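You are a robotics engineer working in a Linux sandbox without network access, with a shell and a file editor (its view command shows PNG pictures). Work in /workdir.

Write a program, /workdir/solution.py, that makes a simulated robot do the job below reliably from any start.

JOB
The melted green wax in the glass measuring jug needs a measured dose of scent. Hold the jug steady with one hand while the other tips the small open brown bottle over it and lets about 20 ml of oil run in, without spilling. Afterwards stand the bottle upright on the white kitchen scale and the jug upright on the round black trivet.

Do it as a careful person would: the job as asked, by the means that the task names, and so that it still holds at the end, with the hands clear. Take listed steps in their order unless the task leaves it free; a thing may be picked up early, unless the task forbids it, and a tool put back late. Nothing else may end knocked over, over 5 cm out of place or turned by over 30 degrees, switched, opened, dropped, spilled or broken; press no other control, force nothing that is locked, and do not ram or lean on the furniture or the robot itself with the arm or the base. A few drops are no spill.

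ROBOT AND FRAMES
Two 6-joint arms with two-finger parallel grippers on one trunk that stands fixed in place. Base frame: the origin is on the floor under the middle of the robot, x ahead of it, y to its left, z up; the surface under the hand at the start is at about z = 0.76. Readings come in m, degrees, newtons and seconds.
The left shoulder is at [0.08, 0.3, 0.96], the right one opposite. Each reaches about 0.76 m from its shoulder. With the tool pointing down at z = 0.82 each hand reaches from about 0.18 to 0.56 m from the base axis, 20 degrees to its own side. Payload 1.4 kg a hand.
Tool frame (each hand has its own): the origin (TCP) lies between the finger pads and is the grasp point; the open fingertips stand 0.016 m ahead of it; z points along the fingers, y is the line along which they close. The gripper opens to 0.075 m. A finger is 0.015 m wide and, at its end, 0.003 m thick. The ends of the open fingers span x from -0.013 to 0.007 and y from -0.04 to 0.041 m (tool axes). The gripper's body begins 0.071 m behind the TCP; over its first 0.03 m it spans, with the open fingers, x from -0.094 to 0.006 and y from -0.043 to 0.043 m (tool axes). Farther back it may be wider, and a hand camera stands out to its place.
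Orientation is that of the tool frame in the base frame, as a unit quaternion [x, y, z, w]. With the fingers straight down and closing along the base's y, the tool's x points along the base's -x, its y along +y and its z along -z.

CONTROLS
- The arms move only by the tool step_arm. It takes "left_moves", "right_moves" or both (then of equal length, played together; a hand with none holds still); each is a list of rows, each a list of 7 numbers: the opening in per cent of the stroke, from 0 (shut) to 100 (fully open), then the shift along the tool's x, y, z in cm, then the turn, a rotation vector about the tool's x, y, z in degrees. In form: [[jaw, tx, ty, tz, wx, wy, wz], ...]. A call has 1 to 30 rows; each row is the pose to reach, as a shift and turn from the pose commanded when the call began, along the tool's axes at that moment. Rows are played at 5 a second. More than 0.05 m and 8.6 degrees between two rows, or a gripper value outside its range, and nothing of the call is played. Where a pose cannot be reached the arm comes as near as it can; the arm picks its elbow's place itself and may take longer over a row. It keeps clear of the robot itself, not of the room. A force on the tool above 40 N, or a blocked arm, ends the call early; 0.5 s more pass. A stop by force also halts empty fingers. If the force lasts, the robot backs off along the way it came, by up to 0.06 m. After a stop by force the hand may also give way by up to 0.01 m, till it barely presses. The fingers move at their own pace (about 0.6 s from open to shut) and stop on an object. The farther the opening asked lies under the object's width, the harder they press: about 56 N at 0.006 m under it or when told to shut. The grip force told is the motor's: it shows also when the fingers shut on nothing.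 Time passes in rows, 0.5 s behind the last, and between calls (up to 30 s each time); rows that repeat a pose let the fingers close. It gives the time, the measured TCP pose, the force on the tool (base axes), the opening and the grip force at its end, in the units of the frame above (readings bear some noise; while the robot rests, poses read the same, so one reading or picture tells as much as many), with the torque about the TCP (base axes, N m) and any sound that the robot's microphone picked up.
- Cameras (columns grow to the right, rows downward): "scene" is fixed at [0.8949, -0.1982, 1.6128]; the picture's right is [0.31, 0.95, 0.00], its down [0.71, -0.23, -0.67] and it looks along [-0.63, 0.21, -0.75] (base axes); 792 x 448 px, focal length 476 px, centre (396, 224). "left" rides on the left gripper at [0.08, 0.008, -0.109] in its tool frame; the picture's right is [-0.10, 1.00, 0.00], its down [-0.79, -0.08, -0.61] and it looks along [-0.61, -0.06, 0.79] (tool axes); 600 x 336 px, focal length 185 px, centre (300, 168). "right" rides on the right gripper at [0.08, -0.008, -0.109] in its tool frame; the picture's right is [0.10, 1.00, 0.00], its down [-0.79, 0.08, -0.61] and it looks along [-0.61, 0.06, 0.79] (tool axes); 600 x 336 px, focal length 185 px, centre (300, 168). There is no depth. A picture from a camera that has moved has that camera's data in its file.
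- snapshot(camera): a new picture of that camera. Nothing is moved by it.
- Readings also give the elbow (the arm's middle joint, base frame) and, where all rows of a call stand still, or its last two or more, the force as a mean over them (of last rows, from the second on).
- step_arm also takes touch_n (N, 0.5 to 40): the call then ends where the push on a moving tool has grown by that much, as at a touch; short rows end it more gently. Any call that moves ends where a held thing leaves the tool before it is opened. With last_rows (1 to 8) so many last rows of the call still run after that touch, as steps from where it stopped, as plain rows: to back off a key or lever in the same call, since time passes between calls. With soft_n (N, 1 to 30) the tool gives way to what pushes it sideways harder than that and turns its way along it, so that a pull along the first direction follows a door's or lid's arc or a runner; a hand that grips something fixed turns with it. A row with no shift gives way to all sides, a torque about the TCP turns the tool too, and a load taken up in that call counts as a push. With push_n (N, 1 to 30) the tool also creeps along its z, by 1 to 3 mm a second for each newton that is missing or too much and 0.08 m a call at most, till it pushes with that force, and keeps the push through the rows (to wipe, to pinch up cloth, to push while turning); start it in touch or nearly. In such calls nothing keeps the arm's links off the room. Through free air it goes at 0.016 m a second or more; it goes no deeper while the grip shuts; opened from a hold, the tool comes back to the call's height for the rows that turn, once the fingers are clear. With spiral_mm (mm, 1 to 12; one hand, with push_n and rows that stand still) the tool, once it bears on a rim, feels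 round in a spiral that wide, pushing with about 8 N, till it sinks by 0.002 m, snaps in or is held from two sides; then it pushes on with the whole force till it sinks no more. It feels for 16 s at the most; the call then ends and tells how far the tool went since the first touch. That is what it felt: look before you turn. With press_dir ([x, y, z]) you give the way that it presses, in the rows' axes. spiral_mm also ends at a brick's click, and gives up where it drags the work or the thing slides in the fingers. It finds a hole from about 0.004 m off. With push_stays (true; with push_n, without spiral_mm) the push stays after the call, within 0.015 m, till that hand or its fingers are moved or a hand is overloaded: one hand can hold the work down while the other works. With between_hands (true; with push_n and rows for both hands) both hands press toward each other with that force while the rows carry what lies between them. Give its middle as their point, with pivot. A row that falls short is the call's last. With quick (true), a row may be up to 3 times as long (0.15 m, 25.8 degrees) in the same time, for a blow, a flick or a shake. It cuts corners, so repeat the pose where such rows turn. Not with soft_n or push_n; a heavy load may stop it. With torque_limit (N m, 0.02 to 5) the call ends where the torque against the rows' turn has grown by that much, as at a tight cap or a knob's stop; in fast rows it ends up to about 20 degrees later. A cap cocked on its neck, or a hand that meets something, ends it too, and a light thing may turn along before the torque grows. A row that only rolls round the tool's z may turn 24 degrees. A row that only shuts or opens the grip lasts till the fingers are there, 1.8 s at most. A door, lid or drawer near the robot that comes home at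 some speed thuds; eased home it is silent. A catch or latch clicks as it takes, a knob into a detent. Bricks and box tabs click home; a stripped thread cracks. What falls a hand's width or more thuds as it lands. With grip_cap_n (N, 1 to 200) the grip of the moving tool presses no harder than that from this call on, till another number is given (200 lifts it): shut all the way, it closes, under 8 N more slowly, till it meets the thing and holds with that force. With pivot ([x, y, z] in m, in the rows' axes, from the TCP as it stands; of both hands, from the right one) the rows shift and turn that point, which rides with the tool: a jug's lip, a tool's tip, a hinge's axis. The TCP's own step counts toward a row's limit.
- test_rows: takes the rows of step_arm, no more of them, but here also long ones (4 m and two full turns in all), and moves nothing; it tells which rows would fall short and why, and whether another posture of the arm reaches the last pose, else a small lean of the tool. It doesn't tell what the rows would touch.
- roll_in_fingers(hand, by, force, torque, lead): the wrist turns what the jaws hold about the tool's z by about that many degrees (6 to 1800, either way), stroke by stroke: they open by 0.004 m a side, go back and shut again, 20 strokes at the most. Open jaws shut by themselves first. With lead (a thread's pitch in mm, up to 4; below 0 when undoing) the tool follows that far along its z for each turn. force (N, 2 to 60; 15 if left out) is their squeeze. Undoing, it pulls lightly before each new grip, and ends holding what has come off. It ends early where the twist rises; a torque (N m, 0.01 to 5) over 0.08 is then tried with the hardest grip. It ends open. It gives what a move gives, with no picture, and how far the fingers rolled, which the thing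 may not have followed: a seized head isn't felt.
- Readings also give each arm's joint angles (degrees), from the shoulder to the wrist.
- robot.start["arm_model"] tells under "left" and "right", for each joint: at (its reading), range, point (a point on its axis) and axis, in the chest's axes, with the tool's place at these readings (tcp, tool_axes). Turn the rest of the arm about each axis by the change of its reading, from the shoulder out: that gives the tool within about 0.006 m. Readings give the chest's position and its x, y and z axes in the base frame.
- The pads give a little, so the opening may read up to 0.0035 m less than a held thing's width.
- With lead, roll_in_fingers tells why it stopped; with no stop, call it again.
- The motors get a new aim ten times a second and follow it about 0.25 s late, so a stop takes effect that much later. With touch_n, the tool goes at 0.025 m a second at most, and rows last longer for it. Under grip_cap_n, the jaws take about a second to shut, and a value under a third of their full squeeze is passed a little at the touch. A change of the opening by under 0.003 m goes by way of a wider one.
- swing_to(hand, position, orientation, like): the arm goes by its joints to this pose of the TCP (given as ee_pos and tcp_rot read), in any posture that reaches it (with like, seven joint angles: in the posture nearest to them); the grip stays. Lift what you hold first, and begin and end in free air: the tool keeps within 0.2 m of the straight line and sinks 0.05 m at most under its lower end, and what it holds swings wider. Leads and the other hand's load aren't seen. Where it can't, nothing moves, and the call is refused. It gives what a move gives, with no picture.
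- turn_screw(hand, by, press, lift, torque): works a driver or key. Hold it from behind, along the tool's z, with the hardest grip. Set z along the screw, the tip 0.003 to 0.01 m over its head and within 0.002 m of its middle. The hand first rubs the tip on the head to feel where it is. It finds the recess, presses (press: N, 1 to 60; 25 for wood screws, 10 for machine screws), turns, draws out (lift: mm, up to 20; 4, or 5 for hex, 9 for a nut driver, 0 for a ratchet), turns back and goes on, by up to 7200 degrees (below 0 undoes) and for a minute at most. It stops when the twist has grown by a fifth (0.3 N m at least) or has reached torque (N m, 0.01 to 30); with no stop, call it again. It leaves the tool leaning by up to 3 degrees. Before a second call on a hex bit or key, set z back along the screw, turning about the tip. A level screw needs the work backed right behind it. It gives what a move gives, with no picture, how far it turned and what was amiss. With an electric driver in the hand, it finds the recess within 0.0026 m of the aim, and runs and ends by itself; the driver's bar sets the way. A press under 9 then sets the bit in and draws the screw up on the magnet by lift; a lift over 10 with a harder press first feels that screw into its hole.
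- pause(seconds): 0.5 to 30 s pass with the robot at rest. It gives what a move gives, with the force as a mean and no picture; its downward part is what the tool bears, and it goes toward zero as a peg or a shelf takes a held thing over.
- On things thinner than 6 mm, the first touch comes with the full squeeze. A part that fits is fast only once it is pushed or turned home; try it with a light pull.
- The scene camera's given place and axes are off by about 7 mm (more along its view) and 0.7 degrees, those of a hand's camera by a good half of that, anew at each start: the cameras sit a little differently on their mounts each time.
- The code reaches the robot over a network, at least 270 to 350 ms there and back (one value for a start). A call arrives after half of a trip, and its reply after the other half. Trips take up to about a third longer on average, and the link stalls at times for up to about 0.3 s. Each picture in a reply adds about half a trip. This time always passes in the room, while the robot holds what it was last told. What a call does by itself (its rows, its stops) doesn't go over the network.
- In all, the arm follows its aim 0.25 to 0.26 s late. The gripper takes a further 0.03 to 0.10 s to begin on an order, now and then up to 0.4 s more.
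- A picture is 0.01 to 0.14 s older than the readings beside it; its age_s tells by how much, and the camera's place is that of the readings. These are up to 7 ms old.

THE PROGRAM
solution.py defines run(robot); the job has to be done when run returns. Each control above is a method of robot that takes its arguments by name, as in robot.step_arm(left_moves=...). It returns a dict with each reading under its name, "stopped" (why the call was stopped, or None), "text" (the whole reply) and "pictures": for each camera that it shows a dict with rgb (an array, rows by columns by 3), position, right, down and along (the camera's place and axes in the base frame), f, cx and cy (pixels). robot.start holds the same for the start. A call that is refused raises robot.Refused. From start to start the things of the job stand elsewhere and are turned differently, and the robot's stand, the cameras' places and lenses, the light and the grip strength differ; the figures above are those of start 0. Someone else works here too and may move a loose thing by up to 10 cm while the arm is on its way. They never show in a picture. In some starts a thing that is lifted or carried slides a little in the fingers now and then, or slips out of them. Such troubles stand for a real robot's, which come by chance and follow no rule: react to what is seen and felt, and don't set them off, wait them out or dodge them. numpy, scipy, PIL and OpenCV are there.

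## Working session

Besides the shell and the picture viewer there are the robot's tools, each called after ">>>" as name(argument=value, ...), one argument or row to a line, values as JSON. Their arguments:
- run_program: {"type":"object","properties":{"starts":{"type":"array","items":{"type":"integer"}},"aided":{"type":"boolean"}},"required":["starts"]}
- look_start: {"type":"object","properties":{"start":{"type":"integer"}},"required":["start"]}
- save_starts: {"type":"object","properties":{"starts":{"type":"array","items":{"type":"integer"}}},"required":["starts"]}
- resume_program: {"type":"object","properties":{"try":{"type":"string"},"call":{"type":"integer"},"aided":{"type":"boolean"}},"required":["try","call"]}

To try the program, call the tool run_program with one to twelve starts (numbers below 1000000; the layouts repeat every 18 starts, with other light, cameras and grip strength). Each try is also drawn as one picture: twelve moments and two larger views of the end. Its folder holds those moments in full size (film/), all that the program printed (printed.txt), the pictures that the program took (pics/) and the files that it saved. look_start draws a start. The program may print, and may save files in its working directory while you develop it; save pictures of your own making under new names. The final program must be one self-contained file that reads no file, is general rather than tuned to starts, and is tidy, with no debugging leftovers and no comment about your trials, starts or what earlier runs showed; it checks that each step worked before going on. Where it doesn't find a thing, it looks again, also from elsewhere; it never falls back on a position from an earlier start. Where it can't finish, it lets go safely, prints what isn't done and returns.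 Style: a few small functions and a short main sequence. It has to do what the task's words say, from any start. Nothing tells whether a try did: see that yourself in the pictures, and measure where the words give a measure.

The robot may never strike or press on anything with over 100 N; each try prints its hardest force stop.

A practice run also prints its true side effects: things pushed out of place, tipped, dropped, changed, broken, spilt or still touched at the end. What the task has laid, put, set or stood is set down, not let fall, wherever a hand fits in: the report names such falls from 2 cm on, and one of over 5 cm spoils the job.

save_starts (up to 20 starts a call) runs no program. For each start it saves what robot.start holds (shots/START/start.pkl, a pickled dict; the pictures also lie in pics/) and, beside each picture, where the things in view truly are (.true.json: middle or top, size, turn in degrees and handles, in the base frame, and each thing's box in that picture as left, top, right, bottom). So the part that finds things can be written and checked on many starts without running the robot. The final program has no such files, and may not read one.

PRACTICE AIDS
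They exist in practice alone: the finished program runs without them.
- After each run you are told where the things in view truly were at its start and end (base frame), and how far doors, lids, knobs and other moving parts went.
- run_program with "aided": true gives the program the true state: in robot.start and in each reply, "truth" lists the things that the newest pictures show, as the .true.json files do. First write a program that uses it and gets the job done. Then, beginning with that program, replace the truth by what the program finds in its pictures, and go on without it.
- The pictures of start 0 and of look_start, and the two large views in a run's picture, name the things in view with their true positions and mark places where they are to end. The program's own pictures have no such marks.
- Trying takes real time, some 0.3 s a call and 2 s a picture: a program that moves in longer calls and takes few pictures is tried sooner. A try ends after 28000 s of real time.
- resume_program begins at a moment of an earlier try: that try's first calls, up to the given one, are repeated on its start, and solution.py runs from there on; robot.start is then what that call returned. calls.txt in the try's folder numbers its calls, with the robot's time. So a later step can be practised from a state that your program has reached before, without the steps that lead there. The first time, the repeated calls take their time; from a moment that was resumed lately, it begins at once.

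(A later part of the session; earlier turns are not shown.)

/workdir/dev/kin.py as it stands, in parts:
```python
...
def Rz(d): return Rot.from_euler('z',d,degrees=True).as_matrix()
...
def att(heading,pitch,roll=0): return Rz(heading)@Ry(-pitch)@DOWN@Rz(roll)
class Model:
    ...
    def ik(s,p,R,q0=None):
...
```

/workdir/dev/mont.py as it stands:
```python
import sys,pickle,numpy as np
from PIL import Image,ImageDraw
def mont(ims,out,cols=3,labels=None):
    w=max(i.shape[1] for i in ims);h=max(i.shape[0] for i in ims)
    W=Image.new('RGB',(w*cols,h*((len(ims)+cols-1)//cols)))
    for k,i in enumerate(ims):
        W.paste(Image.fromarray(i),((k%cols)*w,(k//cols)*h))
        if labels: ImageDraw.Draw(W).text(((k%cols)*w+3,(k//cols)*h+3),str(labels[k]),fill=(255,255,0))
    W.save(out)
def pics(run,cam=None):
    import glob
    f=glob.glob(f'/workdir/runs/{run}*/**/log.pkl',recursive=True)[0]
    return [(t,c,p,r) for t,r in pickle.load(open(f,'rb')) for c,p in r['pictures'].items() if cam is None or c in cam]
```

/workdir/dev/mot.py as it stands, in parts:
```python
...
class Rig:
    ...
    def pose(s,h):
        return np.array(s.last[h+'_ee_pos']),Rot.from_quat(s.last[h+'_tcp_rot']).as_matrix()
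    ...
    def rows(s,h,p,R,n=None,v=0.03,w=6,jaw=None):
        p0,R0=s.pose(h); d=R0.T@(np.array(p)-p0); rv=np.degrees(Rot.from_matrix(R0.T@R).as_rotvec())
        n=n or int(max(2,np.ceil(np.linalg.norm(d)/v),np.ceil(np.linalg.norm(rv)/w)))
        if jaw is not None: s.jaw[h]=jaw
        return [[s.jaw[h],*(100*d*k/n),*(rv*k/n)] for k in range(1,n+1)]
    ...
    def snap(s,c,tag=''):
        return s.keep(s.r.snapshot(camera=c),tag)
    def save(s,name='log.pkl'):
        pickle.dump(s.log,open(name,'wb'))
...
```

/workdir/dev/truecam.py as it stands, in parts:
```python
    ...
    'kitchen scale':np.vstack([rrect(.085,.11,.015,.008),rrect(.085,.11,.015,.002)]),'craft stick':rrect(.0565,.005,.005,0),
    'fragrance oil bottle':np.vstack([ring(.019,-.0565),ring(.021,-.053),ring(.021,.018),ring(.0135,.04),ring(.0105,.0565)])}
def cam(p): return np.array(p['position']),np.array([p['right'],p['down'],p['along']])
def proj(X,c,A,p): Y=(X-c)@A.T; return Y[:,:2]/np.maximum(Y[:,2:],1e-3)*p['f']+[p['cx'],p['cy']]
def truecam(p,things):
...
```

```bash
cd /workdir/dev
cat > avg.py <<'EOF'
from truecam import *
import json,cv2,os
def shots(ids=range(36)):
    out=[]
    for s in ids:
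        st=pickle.load(open(f'/workdir/shots/{s}/start.pkl','rb')); th=json.load(open(f'/workdir/shots/{s}/pics/000_scene.true.json'))['things']
        p=dict(st['pictures']['scene']); x=truecam(p,th)[0]; c,A=cam(p); A=A@Rot.from_rotvec(x[3:]).as_matrix().T
        p.update(position=c+x[:3],right=A[0],down=A[1],along=A[2])
        out.append((p,{t['name']:t for t in th if 'centre' in t}))
    return out
def samp(p,X):
    u=proj(X.reshape(-1,3),*cam(p),p).reshape(*X.shape[:-1],2).astype(np.float32)
    return cv2.remap(p['rgb'],u[...,0]-.5,u[...,1]-.5,cv2.INTER_LINEAR).astype(float)
if __name__=='__main__':
    S=shots(); pickle.dump(S,open('/tmp/S.pkl','wb'))
    g=np.arange(-200,200)*0.0005; X,Y=np.meshgrid(g,g); ims=[];lab=[]
    def av(name,z,mode='med',vert=False):
        L=[]
        for p,T in S:
            if name not in T: continue
            t=T[name]; P=np.dstack([X,Y,np.full_like(X,z)]) if not vert else np.dstack([X,0*X,0.06-Y])
            if name=='kitchen scale': P=P*[1.25,1.25,1]
            im=samp(p,P@Rz(t['yaw']).T+[*t['centre'][:2],0.76])
            if mode=='grad':
                l=np.log(im.mean(2)+10); im=np.hypot(cv2.Sobel(l,-1,1,0),cv2.Sobel(l,-1,0,1)); im=np.dstack([np.minimum(im,.4)*900]*3)
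            L.append(im)
        im=np.clip((np.median(L,0) if mode=='med' else np.mean(L,0))*1.2,0,255).astype(np.uint8)
        for k in range(0,400,20): im[k,196:204]=(255,0,0); im[196:204,k]=(255,0,0)
        ims.append(im); lab.append(f'{name} {z}')
    for z in (0.038,0.044,0.05,0.098): av('glass measuring jug',z,'grad')
    av('glass measuring jug',0,'grad',True); av('glass measuring jug',0.08,'grad'); av('trivet',0.018); av('kitchen scale',0.018)
    mont(ims,'/tmp/a.png',4,lab)
EOF
python3 avg.py
```

```text
(no output)
```

View /tmp/a.png

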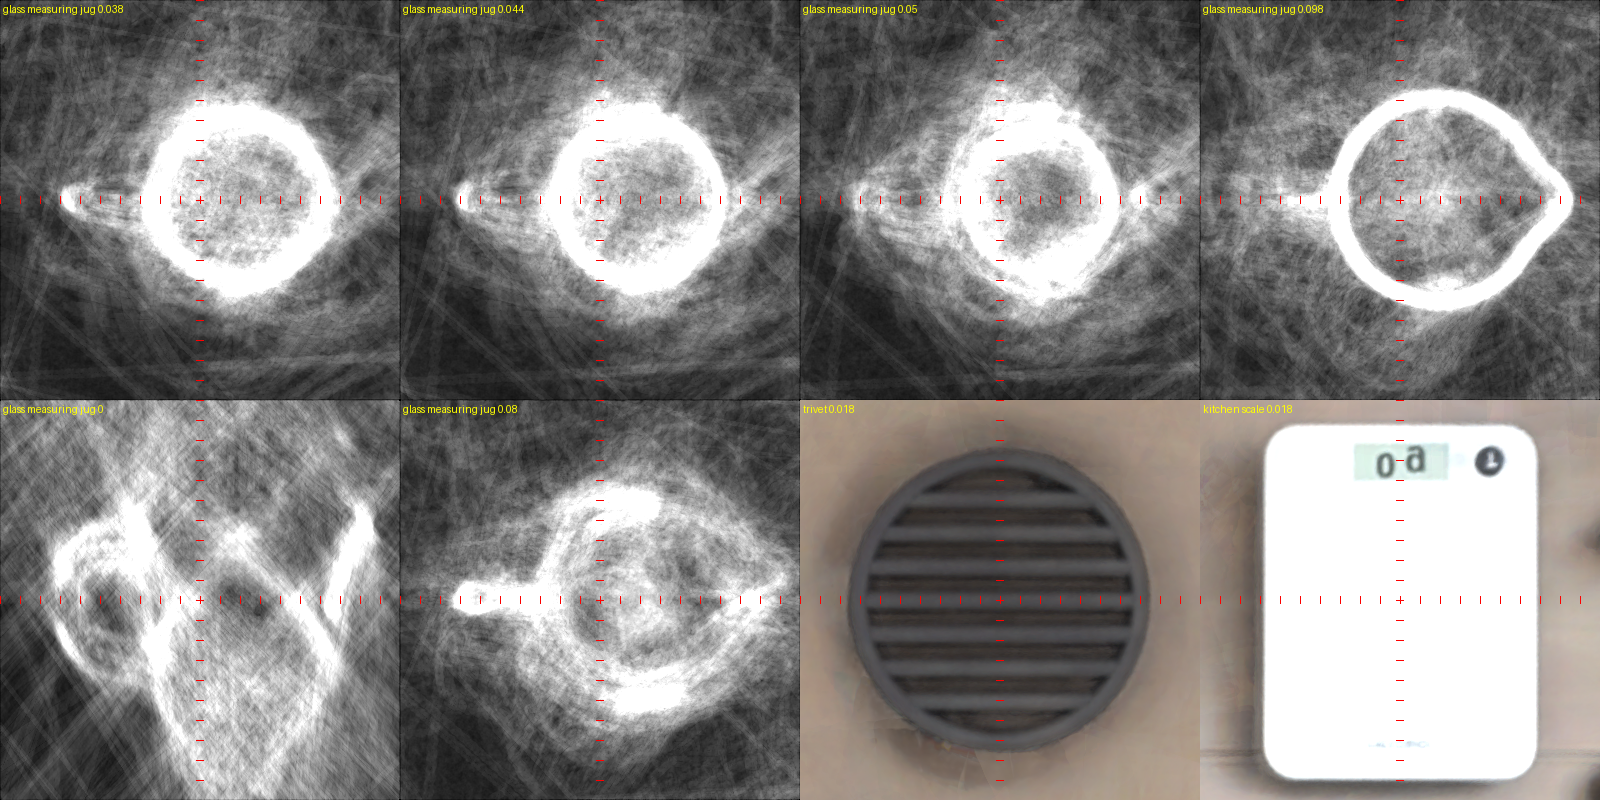

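```bash
cd /workdir/dev
cat > v0.py <<'EOF'
import numpy as np, cv2
from scipy.optimize import least_squares
from scipy.spatial.transform import Rotation as Rot
def rings(*profile,n=72):
    t=np.linspace(0,2*np.pi,n,endpoint=False)
    return np.vstack([np.c_[r*np.cos(t),r*np.sin(t),np.full(n,z)] for r,z in profile])
class View:
    def __init__(s,p):
        s.rgb=p['rgb'].astype(np.float32); s.at=np.array(p['position'],float)
        s.axes=np.array([p['right'],p['down'],p['along']],float); s.f=p['f']; s.centre=np.array([p['cx'],p['cy']])-0.5
        s.log=np.log(s.rgb+8)
    def project(s,X):
        Y=(X-s.at)@s.axes.T
        return Y[...,:2]/np.maximum(Y[...,2:],1e-3)*s.f+s.centre
def sample(im,uv):
    sh=uv.shape[:-1]; uv=uv.reshape(-1,sh[-1],2).astype(np.float32)
    from scipy.ndimage import map_coordinates
    return map_coordinates(im,[uv[...,1],uv[...,0]],order=1,cval=np.nan).reshape(sh)
def outline(v,parts,spacing=2.):
    """points on the silhouette of convex parts: (part index, weights) -> 3D pts, picture normals"""
    hulls=[];out=[]
    for X in parts:
        uv=v.project(X); i=cv2.convexHull(uv.astype(np.float32),returnPoints=False)[:,0]; i=np.r_[i,i[0]]
        s=np.r_[0,np.cumsum(np.linalg.norm(np.diff(uv[i],axis=0),axis=1))]
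        t=np.linspace(0,s[-1],int(np.clip(s[-1]/spacing,12,200)),endpoint=False)
        P=np.stack([np.interp(t,s,X[i,k]) for k in range(3)],1); u=v.project(P)
        d=np.roll(u,-1,0)-np.roll(u,1,0); n=np.c_[d[:,1],-d[:,0]]; n/=np.linalg.norm(n,axis=1,keepdims=True)+1e-9
        n*=np.sign(((u-u.mean(0))*n).sum())
        out.append((P,u,n)); hulls.append(uv[i].astype(np.float32))
    Ps=[];ns=[]
    for k,(P,u,n) in enumerate(out):
        keep=np.array([all(cv2.pointPolygonTest(h,(float(a),float(b)),True)<-1 for j,h in enumerate(hulls) if j!=k) for a,b in u+n*0.0])
        Ps.append(P[keep]);ns.append(n[keep])
    return np.vstack(Ps),np.vstack(ns)
def edges(sig,uv,n,reach):
    t=np.arange(-reach-1.5,reach+1.51,0.5); tang=np.c_[-n[:,1],n[:,0]]
    pr=sum(sample(sig,uv[:,None]+t[:,None]*n[:,None]+k*tang[:,None]) for k in(-1,0,1))/3
    g=pr[:,:-4]-pr[:,4:]; t=t[2:-2]; bad=np.isnan(g).any(1); g=np.nan_to_num(g)
    i=1+np.argmax((g*np.exp(-0.5*(t/reach)**2))[:,1:-1],1); r=np.arange(len(g)); a,b,c=g[r,i-1],g[r,i],g[r,i+1]
    off=t[i]+0.5*np.clip(0.5*(a-c)/np.minimum(a-2*b+c,-1e-6),-1,1)
    return off,np.where(bad,0,b)
WAX=[rings((0.040,0.042))]
TRIVET=[rings((0.073,0.018),(0.075,0.015),(0.075,0.012),(0.073,0.0095))]
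SCALE=[np.vstack([rings((0.018,0.018),(0.018,0.009),n=24)+[a*0.067,b*0.092,0] for a in(1,-1) for b in(1,-1)])]
BOTTLE=[rings((0.018,0),(0.021,0.004),(0.021,0.075),(0.019,0.082),(0.012,0.096),n=36),rings((0.0105,0.096),(0.0105,0.113),n=36)]
def sigs(v):
    L=v.log
    return dict(wax=-L[...,0],trivet=-L.mean(2),scale=v.rgb[...,2]/100,bottle=-L[...,2])
EOF
cat > cal.py <<'EOF'
from v0 import *
from kin import Rz
from mont import *
import sys
def placed(T):
    o={}
    for t in T:
        if 'centre' not in t or t.get('tilt',0)>0: continue
        c=np.array([*t['centre'][:2],0.76]); R=Rz(t.get('yaw',0))
        if t['name']=='glass measuring jug': o['wax']=(c+0.02*R[:,0],R,WAX)
        if t['name']=='trivet': o['trivet']=(c,R,TRIVET)
        if t['name']=='kitchen scale': o['scale']=(c,R,SCALE)
        if t['name']=='fragrance oil bottle': o['bottle']=(c,R,BOTTLE)
    return o
if __name__=='__main__':
    S=pickle.load(open('/tmp/S.pkl','rb'))
    # wax radius / height / axis offset from the scene pictures
    def gather(x):
        o=[]
        for p,T in S:
            v=View(p); t=T['glass measuring jug']; R=Rz(t['yaw']); c=np.array([*t['centre'][:2],0.76])
            U=rings((1,0)); f=lambda x,U=U,R=R,c=c,v=v: v.project(U*x[0]+[0,0,x[1]]+c+x[2]*R[:,0])
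            u=f(x); d=np.roll(u,-1,0)-np.roll(u,1,0); n=np.c_[d[:,1],-d[:,0]]; n/=np.linalg.norm(n,axis=1,keepdims=True); n*=np.sign(((u-u.mean(0))*n).sum())
            off,w=edges(sigs(v)['wax'],u,n,3); m=(w>0.6)&(n[:,1]<-0.1)
            o.append((f,u+off[:,None]*n,n,m))
        return o
    x=np.array([.04,.042,.02])
    for k in range(3):
        o=gather(x); x=least_squares(lambda x:np.concatenate([((f(x)-u)*n).sum(1)[m] for f,u,n,m in o]),x,loss='soft_l1',f_scale=.3,x_scale=.001).x; print(x)
    print(np.round([np.median(((f(x)-u)*n).sum(1)[m]) if m.any() else 9 for f,u,n,m in o],1))
    P={t:(p,r) for t,c,p,r in pics('003',['right'])}; ims=[]
    for tag in ('bot2','bot3','bot4'):
        p,r=P[tag]; v=View(p); c,R,parts=placed(r['truth'])['bottle']; sg=sigs(v)['bottle']; x=np.zeros(6)
        for reach in (10,6,3,2,2):
            Q=Rot.from_rotvec(x[3:]).as_matrix(); Pw,n=outline(v,[X@Q.T+c+x[:3] for X in parts]); L=(Pw-c-x[:3])@Q
            u=v.project(Pw); off,w=edges(sg,u,n,reach); tg=u+off[:,None]*n; w=np.clip(w/.4,0,1)
            x=least_squares(lambda x:np.r_[w*((v.project(Rot.from_rotvec(x[3:]).apply(L)+c+x[:3])-tg)*n).sum(1),x[3:]*20],x,loss='cauchy',f_scale=.7,x_scale=[.001]*3+[.01]*3).x
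        print(tag,np.round(x[:3]*1000,1),np.round(np.degrees(x[3:]),1))
        im=cv2.resize(p['rgb'][80:260,240:360],None,fx=4,fy=4,interpolation=cv2.INTER_CUBIC)
        for a in v.project(Rot.from_rotvec(x[3:]).apply(L)+c+x[:3]): cv2.circle(im,tuple(((a+.5-[240,80])*4).astype(int).tolist()),1,(0,255,255),-1)
        ims.append(im)
    mont(ims,'/tmp/a.png',3)
EOF
python3 cal.py
```

```text
[0.0389474  0.04499604 0.01940851]
[0.03875967 0.04536343 0.01937291]
[0.03873466 0.04541877 0.01936193]
[-0.3 -0.3 -0.   0.  -0.2  0.5  0.4 -0.4 -0.   0.  -0.  -0.7 -0.2 -0.4
  0.4  0.3 -0.3  0.3  0.2  0.6  0.9  0.3 -0.4  0.6  3.2  0.1 -0.3 -0.3
 -0.1  0.1  1.1 -0.3 -0.4  0.6 -0.  -0.2]
bot2 [11.5  2.9 11.8] [-1.   0.4  0.9]
bot3 [12.4  4.9 12.2] [-0.4 -0.4  0. ]
bot4 [11.6  5.9  3.3] [ 0.5 -4.8  1.1]
```

View /tmp/a.png

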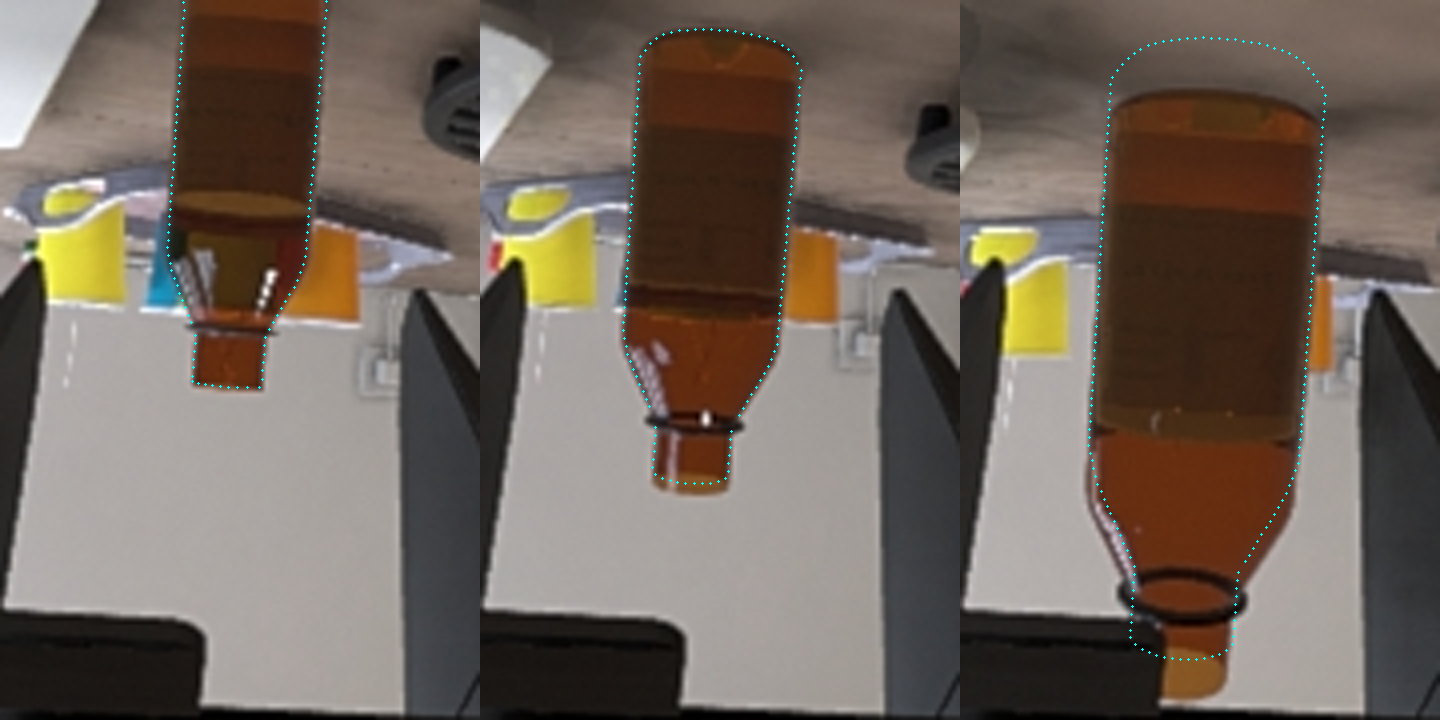

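```bash
cd /workdir
cat > /workdir/solution.py <<'EOF'
import sys; sys.path.insert(0,'/workdir/dev')
from mot import *
def run(robot):
    g=Rig(robot); g.keep(robot.start,'start'); M={h:Model(robot.start,h) for h in('left','right')}
    def go(h,p,R,tag=None):
        p0,R0=g.pose(h); ang=np.degrees(Rot.from_matrix(R0.T@R).magnitude())
        rep=g.keep(robot.step_arm(**{h+'_moves':g.rows(h,p,R,v=0.04,w=8)}),'mv')
        if rep['stopped']: print(tag,rep['stopped'])
        if tag: g.keep({**rep,**robot.snapshot(camera=h)},tag)
    def view(h,target,heading,dist,pitches,off=16):
        for a in pitches:
            R=att(heading,a); d=R@np.array([-np.sin(np.radians(off)),0,np.cos(np.radians(off))])
            p=target-dist*d-R@np.array([0.08,0,-0.109])
            if M[h].ik(p,R)[1]>8: break
        return p,R
    try:
        for h in('left','right'):
            p,R=g.pose(h); go(h,p+[0,0,0.07],R)
        go('left',np.array([0.42,0.23,0.99]),att(-10,12),'L0')
        go('right',np.array([0.40,-0.16,1.0]),att(20,15),'R0')
        rep=g.snap('scene','S0'); T={}
        for t in robot.start['truth']+rep['truth']:
            if 'centre' in t: T[t['name']]=t
        pos=lambda n:np.array([*T[n]['centre'][:2],0.76])
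        J=pos('glass measuring jug')+0.0195*Rz(T['glass measuring jug']['yaw'])[:,0]; B=pos('fragrance oil bottle'); V=pos('trivet'); S=pos('kitchen scale')
        hb=np.degrees(np.arctan2(B[1]+0.3,B[0]-0.06)); f=Rz(hb)[:,0]
        go('right',*view('right',B+[0,0,0.05],hb,0.27,(25,35)),'R1')
        go('right',B-0.075*f+[0,0,0.085],att(hb,55),'R2')
        go('right',B-0.075*f+[0,0,0.19],att(hb,55))
        go('right',V+[0.03,-0.05,0.2],Rot.from_rotvec(np.cross([0,0,1],Rz(130)[:,0])*np.radians(80)).as_matrix()@att(85,55),'R3')
        go('right',S+[0.02,0,0.12],att(10,55),'R4')
        hj=np.degrees(np.arctan2(J[1]-0.3,J[0]-0.06))
        go('left',*view('left',J+[0,0,0.045],hj-30,0.245,(0,8,16,24,32)),'L1')
        go('left',*view('left',J+[0,0,0.045],hj+35,0.245,(0,8,16,24,32)),'L2')
        az=max(range(85,120,5),key=lambda az:M['left'].ik(J+0.11*Rz(az)[:,0]+[0,0,0.125],att(az,-35))[1])
        go('left',J+0.11*Rz(az)[:,0]+[0,0,0.15],att(az,-35))
        go('left',J+0.11*Rz(az)[:,0]+[0,0,0.125],att(az,-35),'L3')
        go('left',J+0.11*Rz(az)[:,0]+[0,0,0.19],att(az,-35))
        go('left',V+0.08*Rz(78)[:,0]+[0,0,0.18],att(78,-35),'L4')
    finally:
        g.save()
EOF
```

```text
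(no output)
```

>>> run_program(
  starts=[9,15],
  aided=true,
)

```text
start 9: the program ran to its end; ended at 37 s after 26 calls; force stops 0; side effects: none; picture: runs/007_start9/film.png
truly, at the start (base frame, m): glass measuring jug middle [0.473, 0.207, 0.809], turned -54.0 degrees; fragrance oil bottle middle [0.528, 0.076, 0.816], turned 5.0 degrees; kitchen scale pan top [0.498, -0.2, 0.778], turned -90.0 degrees; trivet top [0.384, 0.005, 0.778], turned 94.0 degrees; kitchen scale tare button middle [0.394, -0.255, 0.779], slid to -0.0 (shut 0.0, open 0.002); lid middle [0.43, -0.35, 0.768], turned -90.0 degrees; kitchen scale middle [0.48, -0.2, 0.769], turned -90.0 degrees; candle lighter middle [0.345, -0.57, 0.774], turned -90.0 degrees; lighter button middle [0.345, -0.543, 0.79], slid to -0.0 (shut 0.0, open 0.004); sponge middle [0.425, -0.58, 0.776]; trivet middle [0.384, 0.005, 0.769], turned 94.0 degrees; spoon rest middle [0.675, -0.37, 0.774], turned -6.0 degrees; craft stick middle [0.67, 0.535, 0.761], turned -92.0 degrees; silicone spatula middle [0.69, -0.525, 0.764], turned -90.0 degrees; craft stick middle [0.682, 0.524, 0.761], turned -91.0 degrees; candle wick middle [0.668, 0.034, 0.828]
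truly, at the end (base frame, m): glass measuring jug middle [0.473, 0.207, 0.809], turned -54.0 degrees; fragrance oil bottle middle [0.528, 0.076, 0.816], turned 5.0 degrees; kitchen scale pan top [0.498, -0.2, 0.778], turned -90.0 degrees; trivet top [0.384, 0.005, 0.778], turned 94.0 degrees; kitchen scale middle [0.48, -0.2, 0.769], turned -90.0 degrees; kitchen scale tare button middle [0.394, -0.255, 0.779], slid to -0.0 (shut 0.0, open 0.002); trivet middle [0.384, 0.005, 0.769], turned 94.0 degrees; lid middle [0.43, -0.35, 0.768], turned -90.0 degrees; candle wick middle [0.668, 0.034, 0.828]; spoon rest middle [0.675, -0.37, 0.774], turned -6.0 degrees; wicked paper cup middle [0.767, -0.049, 0.804], turned -65.0 degrees; wicked paper cup middle [0.696, 0.042, 0.804], turned -50.0 degrees; candle wick middle [0.797, -0.046, 0.842]; candle wick middle [0.748, 0.106, 0.836]; wicked paper cup middle [0.737, 0.134, 0.804], turned -10.0 degrees; candle lighter middle [0.345, -0.57, 0.774], turned -90.0 degrees
truly, parts that move: kitchen scale tare button slides from 0 (shut) to 2 (open) mm: -0 at the start, -0 to -0 on the way, -0 at the end; lighter button slides from 0 (shut) to 4 (open) mm: -0 at the start, -0 to -0 on the way, -0 at the end

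start 15: the program ran to its end; ended at 37 s after 26 calls; force stops 0; side effects: none; picture: runs/007_start15/film.png
truly, at the start (base frame, m): glass measuring jug middle [0.483, 0.333, 0.809], turned -132.0 degrees; fragrance oil bottle middle [0.531, -0.067, 0.816], turned 122.0 degrees; kitchen scale pan top [0.498, -0.2, 0.778], turned -90.0 degrees; trivet top [0.383, 0.05, 0.778], turned -177.0 degrees; kitchen scale tare button middle [0.394, -0.255, 0.779], slid to -0.0 (shut 0.0, open 0.002); lid middle [0.43, -0.35, 0.768], turned -90.0 degrees; kitchen scale middle [0.48, -0.2, 0.769], turned -90.0 degrees; spoon middle [0.42, 0.72, 0.769], turned 5.0 degrees; candle lighter middle [0.345, -0.57, 0.774], turned -90.0 degrees; lighter button middle [0.345, -0.543, 0.79], slid to -0.0 (shut 0.0, open 0.004); sponge middle [0.425, -0.58, 0.776]; spoon rest middle [0.675, -0.37, 0.774], turned -6.0 degrees; trivet middle [0.383, 0.05, 0.769], turned -177.0 degrees; silicone spatula middle [0.69, -0.525, 0.764], turned -90.0 degrees; craft stick middle [0.67, 0.535, 0.761], turned -92.0 degrees; craft stick middle [0.682, 0.524, 0.761], turned -91.0 degrees
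truly, at the end (base frame, m): glass measuring jug middle [0.483, 0.333, 0.809], turned -132.0 degrees; fragrance oil bottle middle [0.531, -0.067, 0.816], turned 122.0 degrees; kitchen scale pan top [0.498, -0.2, 0.778], turned -90.0 degrees; trivet top [0.383, 0.05, 0.778], turned -177.0 degrees; kitchen scale middle [0.48, -0.2, 0.769], turned -90.0 degrees; lid middle [0.43, -0.35, 0.768], turned -90.0 degrees; trivet middle [0.383, 0.05, 0.769], turned -177.0 degrees; spoon rest middle [0.675, -0.37, 0.774], turned -6.0 degrees; candle wick middle [0.668, 0.034, 0.828]; wicked paper cup middle [0.767, -0.049, 0.804], turned -65.0 degrees; wicked paper cup middle [0.696, 0.042, 0.804], turned -50.0 degrees; candle wick middle [0.797, -0.046, 0.842]; candle wick middle [0.748, 0.106, 0.836]; wicked paper cup middle [0.737, 0.134, 0.804], turned -10.0 degrees; candle lighter middle [0.345, -0.57, 0.774], turned -90.0 degrees; wicked paper cup middle [0.783, 0.041, 0.804], turned 35.0 degrees
truly, parts that move: kitchen scale tare button slides from 0 (shut) to 2 (open) mm: -0 at the start, -0 to -0 on the way, -0 at the end; lighter button slides from 0 (shut) to 4 (open) mm: -0 at the start, -0 to -0 on the way, -0 at the end
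```

```bash
cd /workdir; ls; ls dev runs; cat solution.py; cat dev/mot.py dev/kin.py dev/mont.py
```

```text
dev
pics
runs
shots
solution.py
start0
dev:
__pycache__
arr.py
arr2.py
arr3.py
avg.py
cal.py
fr.py
kin.py
mont.py
mot.py
pourplan.py
truecam.py
v0.py

runs:
002_start1
003_start1
004_start1
005_start0
007_start15
007_start9
import sys; sys.path.insert(0,'/workdir/dev')
from mot import *
def run(robot):
    g=Rig(robot); g.keep(robot.start,'start'); M={h:Model(robot.start,h) for h in('left','right')}
    def go(h,p,R,tag=None):
        p0,R0=g.pose(h); ang=np.degrees(Rot.from_matrix(R0.T@R).magnitude())
        rep=g.keep(robot.step_arm(**{h+'_moves':g.rows(h,p,R,v=0.04,w=8)}),'mv')
        if rep['stopped']: print(tag,rep['stopped'])
        if tag: g.keep({**rep,**robot.snapshot(camera=h)},tag)
    def view(h,target,heading,dist,pitches,off=16):
        for a in pitches:
            R=att(heading,a); d=R@np.array([-np.sin(np.radians(off)),0,np.cos(np.radians(off))])
            p=target-dist*d-R@np.array([0.08,0,-0.109])
            if M[h].ik(p,R)[1]>8: break
        return p,R
    try:
        for h in('left','right'):
            p,R=g.pose(h); go(h,p+[0,0,0.07],R)
        go('left',np.array([0.42,0.23,0.99]),att(-10,12),'L0')
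        go('right',np.array([0.40,-0.16,1.0]),att(20,15),'R0')
        rep=g.snap('scene','S0'); T={}
        for t in robot.start['truth']+rep['truth']:
            if 'centre' in t: T[t['name']]=t
        pos=lambda n:np.array([*T[n]['centre'][:2],0.76])
        J=pos('glass measuring jug')+0.0195*Rz(T['glass measuring jug']['yaw'])[:,0]; B=pos('fragrance oil bottle'); V=pos('trivet'); S=pos('kitchen scale')
        hb=np.degrees(np.arctan2(B[1]+0.3,B[0]-0.06)); f=Rz(hb)[:,0]
        go('right',*view('right',B+[0,0,0.05],hb,0.27,(25,35)),'R1')
        go('right',B-0.075*f+[0,0,0.085],att(hb,55),'R2')
        go('right',B-0.075*f+[0,0,0.19],att(hb,55))
        go('right',V+[0.03,-0.05,0.2],Rot.from_rotvec(np.cross([0,0,1],Rz(130)[:,0])*np.radians(80)).as_matrix()@att(85,55),'R3')
        go('right',S+[0.02,0,0.12],att(10,55),'R4')
        hj=np.degrees(np.arctan2(J[1]-0.3,J[0]-0.06))
        go('left',*view('left',J+[0,0,0.045],hj-30,0.245,(0,8,16,24,32)),'L1')
        go('left',*view('left',J+[0,0,0.045],hj+35,0.245,(0,8,16,24,32)),'L2')
        az=max(range(85,120,5),key=lambda az:M['left'].ik(J+0.11*Rz(az)[:,0]+[0,0,0.125],att(az,-35))[1])
        go('left',J+0.11*Rz(az)[:,0]+[0,0,0.15],att(az,-35))
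        go('left',J+0.11*Rz(az)[:,0]+[0,0,0.125],att(az,-35),'L3')
        go('left',J+0.11*Rz(az)[:,0]+[0,0,0.19],att(az,-35))
        go('left',V+0.08*Rz(78)[:,0]+[0,0,0.18],att(78,-35),'L4')
    finally:
        g.save()
import numpy as np, pickle
from scipy.spatial.transform import Rotation as Rot
from kin import *
class Rig:
    def __init__(s,robot):
        s.r=robot; s.last=robot.start; s.jaw={'left':100,'right':100}; s.log=[]
    def pose(s,h):
        return np.array(s.last[h+'_ee_pos']),Rot.from_quat(s.last[h+'_tcp_rot']).as_matrix()
    def keep(s,rep,tag=''):
        if 'left_ee_pos' in rep: s.last=rep
        s.log.append((tag,rep)); return rep
    def rows(s,h,p,R,n=None,v=0.03,w=6,jaw=None):
        p0,R0=s.pose(h); d=R0.T@(np.array(p)-p0); rv=np.degrees(Rot.from_matrix(R0.T@R).as_rotvec())
        n=n or int(max(2,np.ceil(np.linalg.norm(d)/v),np.ceil(np.linalg.norm(rv)/w)))
        if jaw is not None: s.jaw[h]=jaw
        return [[s.jaw[h],*(100*d*k/n),*(rv*k/n)] for k in range(1,n+1)]
    def move(s,h,p,R,tag='',n=None,v=0.03,w=6,jaw=None,**kw):
        rep=s.keep(s.r.step_arm(**{h+'_moves':s.rows(h,p,R,n,v,w,jaw)},**kw),tag)
        q,Q=s.pose(h)
        print(tag,h,'t',rep['time_s'],'err',np.round((q-p)*1000,1),np.round(np.degrees(Rot.from_matrix(Q@R.T).as_rotvec()),1),'F',rep[h+'_force'],'w',rep[h+'_grip_width'],rep['stopped'],list(rep['pictures']))
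        return rep
    def grip(s,h,jaw,tag='',**kw):
        s.jaw[h]=jaw
        rep=s.keep(s.r.step_arm(**{h+'_moves':[[jaw,0,0,0,0,0,0]]*3},**kw),tag)
        print(tag,h,'grip',rep[h+'_grip_width'],rep[h+'_grasp_force'],rep[h+'_force'],rep['stopped']); return rep
    def snap(s,c,tag=''):
        return s.keep(s.r.snapshot(camera=c),tag)
    def save(s,name='log.pkl'):
        pickle.dump(s.log,open(name,'wb'))
def truth(rep,name):
    for t in rep['truth']:
        if t['name']==name and 'centre' in t: return t
import numpy as np, pickle
from scipy.spatial.transform import Rotation as Rot
from scipy.optimize import least_squares
DOWN=np.diag([-1.,1.,-1.])
def Rz(d): return Rot.from_euler('z',d,degrees=True).as_matrix()
def Ry(d): return Rot.from_euler('y',d,degrees=True).as_matrix()
def Rx(d): return Rot.from_euler('x',d,degrees=True).as_matrix()
def att(heading,pitch,roll=0): return Rz(heading)@Ry(-pitch)@DOWN@Rz(roll)
class Model:
    def __init__(s,start,side):
        m=start['arm_model'][side]; k=[0,1,3,4,5,6]
        s.at=np.array(m['at'])[k]; s.ax=np.array(m['axis'])[k]; s.ax/=np.linalg.norm(s.ax,axis=1)[:,None]
        c=np.array(start['chest position']); s.pt=np.array(m['point'])[k]+c
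        s.rng=np.array(m['range'])[k]; s.tcp=np.array(m['tcp'])+c; s.R=Rot.from_matrix(np.array(m['tool_axes']).T).as_matrix()
    def fk(s,q,full=False):
        R=np.eye(3); t=np.zeros(3); pts=[];axs=[]
        for a,p,d in zip(s.ax,s.pt,np.radians(q-s.at)):
            pts.append(R@p+t); axs.append(R@a)
            K=np.array([[0,-a[2],a[1]],[a[2],0,-a[0]],[-a[1],a[0],0]])
            r=np.eye(3)+np.sin(d)*K+(1-np.cos(d))*K@K
            t=t+R@(p-r@p); R=R@r
        if full: return R@s.tcp+t,R@s.R,np.array(pts),np.array(axs)
        return R@s.tcp+t,R@s.R
    def ik(s,p,R,q0=None):
        q=(s.at if q0 is None else q0).copy()
        for i in range(60):
            P,Q,pts,axs=s.fk(q,True)
            e=np.r_[p-P,0.2*Rot.from_matrix(R@Q.T).as_rotvec()]
            if np.linalg.norm(e)<1e-4: break
            J=np.vstack([np.cross(axs,P-pts).T,0.2*axs.T])
            d=np.degrees(J.T@np.linalg.solve(J@J.T+1e-4*np.eye(6),e))
            q=q+d*min(1,20/np.abs(d).max())
            q[2]=np.clip(q[2],2,178)
        q=(q-s.rng.mean(1)+180)%360-180+s.rng.mean(1)
        m=min((q-s.rng[:,0]).min(),(s.rng[:,1]-q).min()) if np.linalg.norm(e)<1e-3 else -99
        return q,m
if __name__=='__main__':
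    np.set_printoptions(precision=3,suppress=True,linewidth=200)
    st=pickle.load(open('/workdir/shots/0/start.pkl','rb'))
    M=Model(st,'right')
    print(M.fk(M.at))
    for xy in [(0.424,-0.11),(0.452,-0.173),(0.463,0.037),(0.565,-0.051),(0.528,0.076),(0.448,-0.25),(0.548,-0.3)]:
        h=np.degrees(np.arctan2(xy[1]+0.3,xy[0]-0.06))
        for a in [45,60,75,90]:
            print(xy,round(h),a,*M.ik(np.array([*xy,0.82]),att(h,a)))
    M=Model(st,'left')
    for z in [0.9,0.95,1.0,1.05]:
        for x in [0.35,0.42,0.5,0.58]:
            print(z,x,[ (a,int(M.ik(np.array([x,0.25,z]),att(0,a))[1])) for a in [-30,-20,-10,0,10,20,30]])
import sys,pickle,numpy as np
from PIL import Image,ImageDraw
def mont(ims,out,cols=3,labels=None):
    w=max(i.shape[1] for i in ims);h=max(i.shape[0] for i in ims)
    W=Image.new('RGB',(w*cols,h*((len(ims)+cols-1)//cols)))
    for k,i in enumerate(ims):
        W.paste(Image.fromarray(i),((k%cols)*w,(k//cols)*h))
        if labels: ImageDraw.Draw(W).text(((k%cols)*w+3,(k//cols)*h+3),str(labels[k]),fill=(255,255,0))
    W.save(out)
def pics(run,cam=None):
    import glob
    f=glob.glob(f'/workdir/runs/{run}*/**/log.pkl',recursive=True)[0]
    return [(t,c,p,r) for t,r in pickle.load(open(f,'rb')) for c,p in r['pictures'].items() if cam is None or c in cam]
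```

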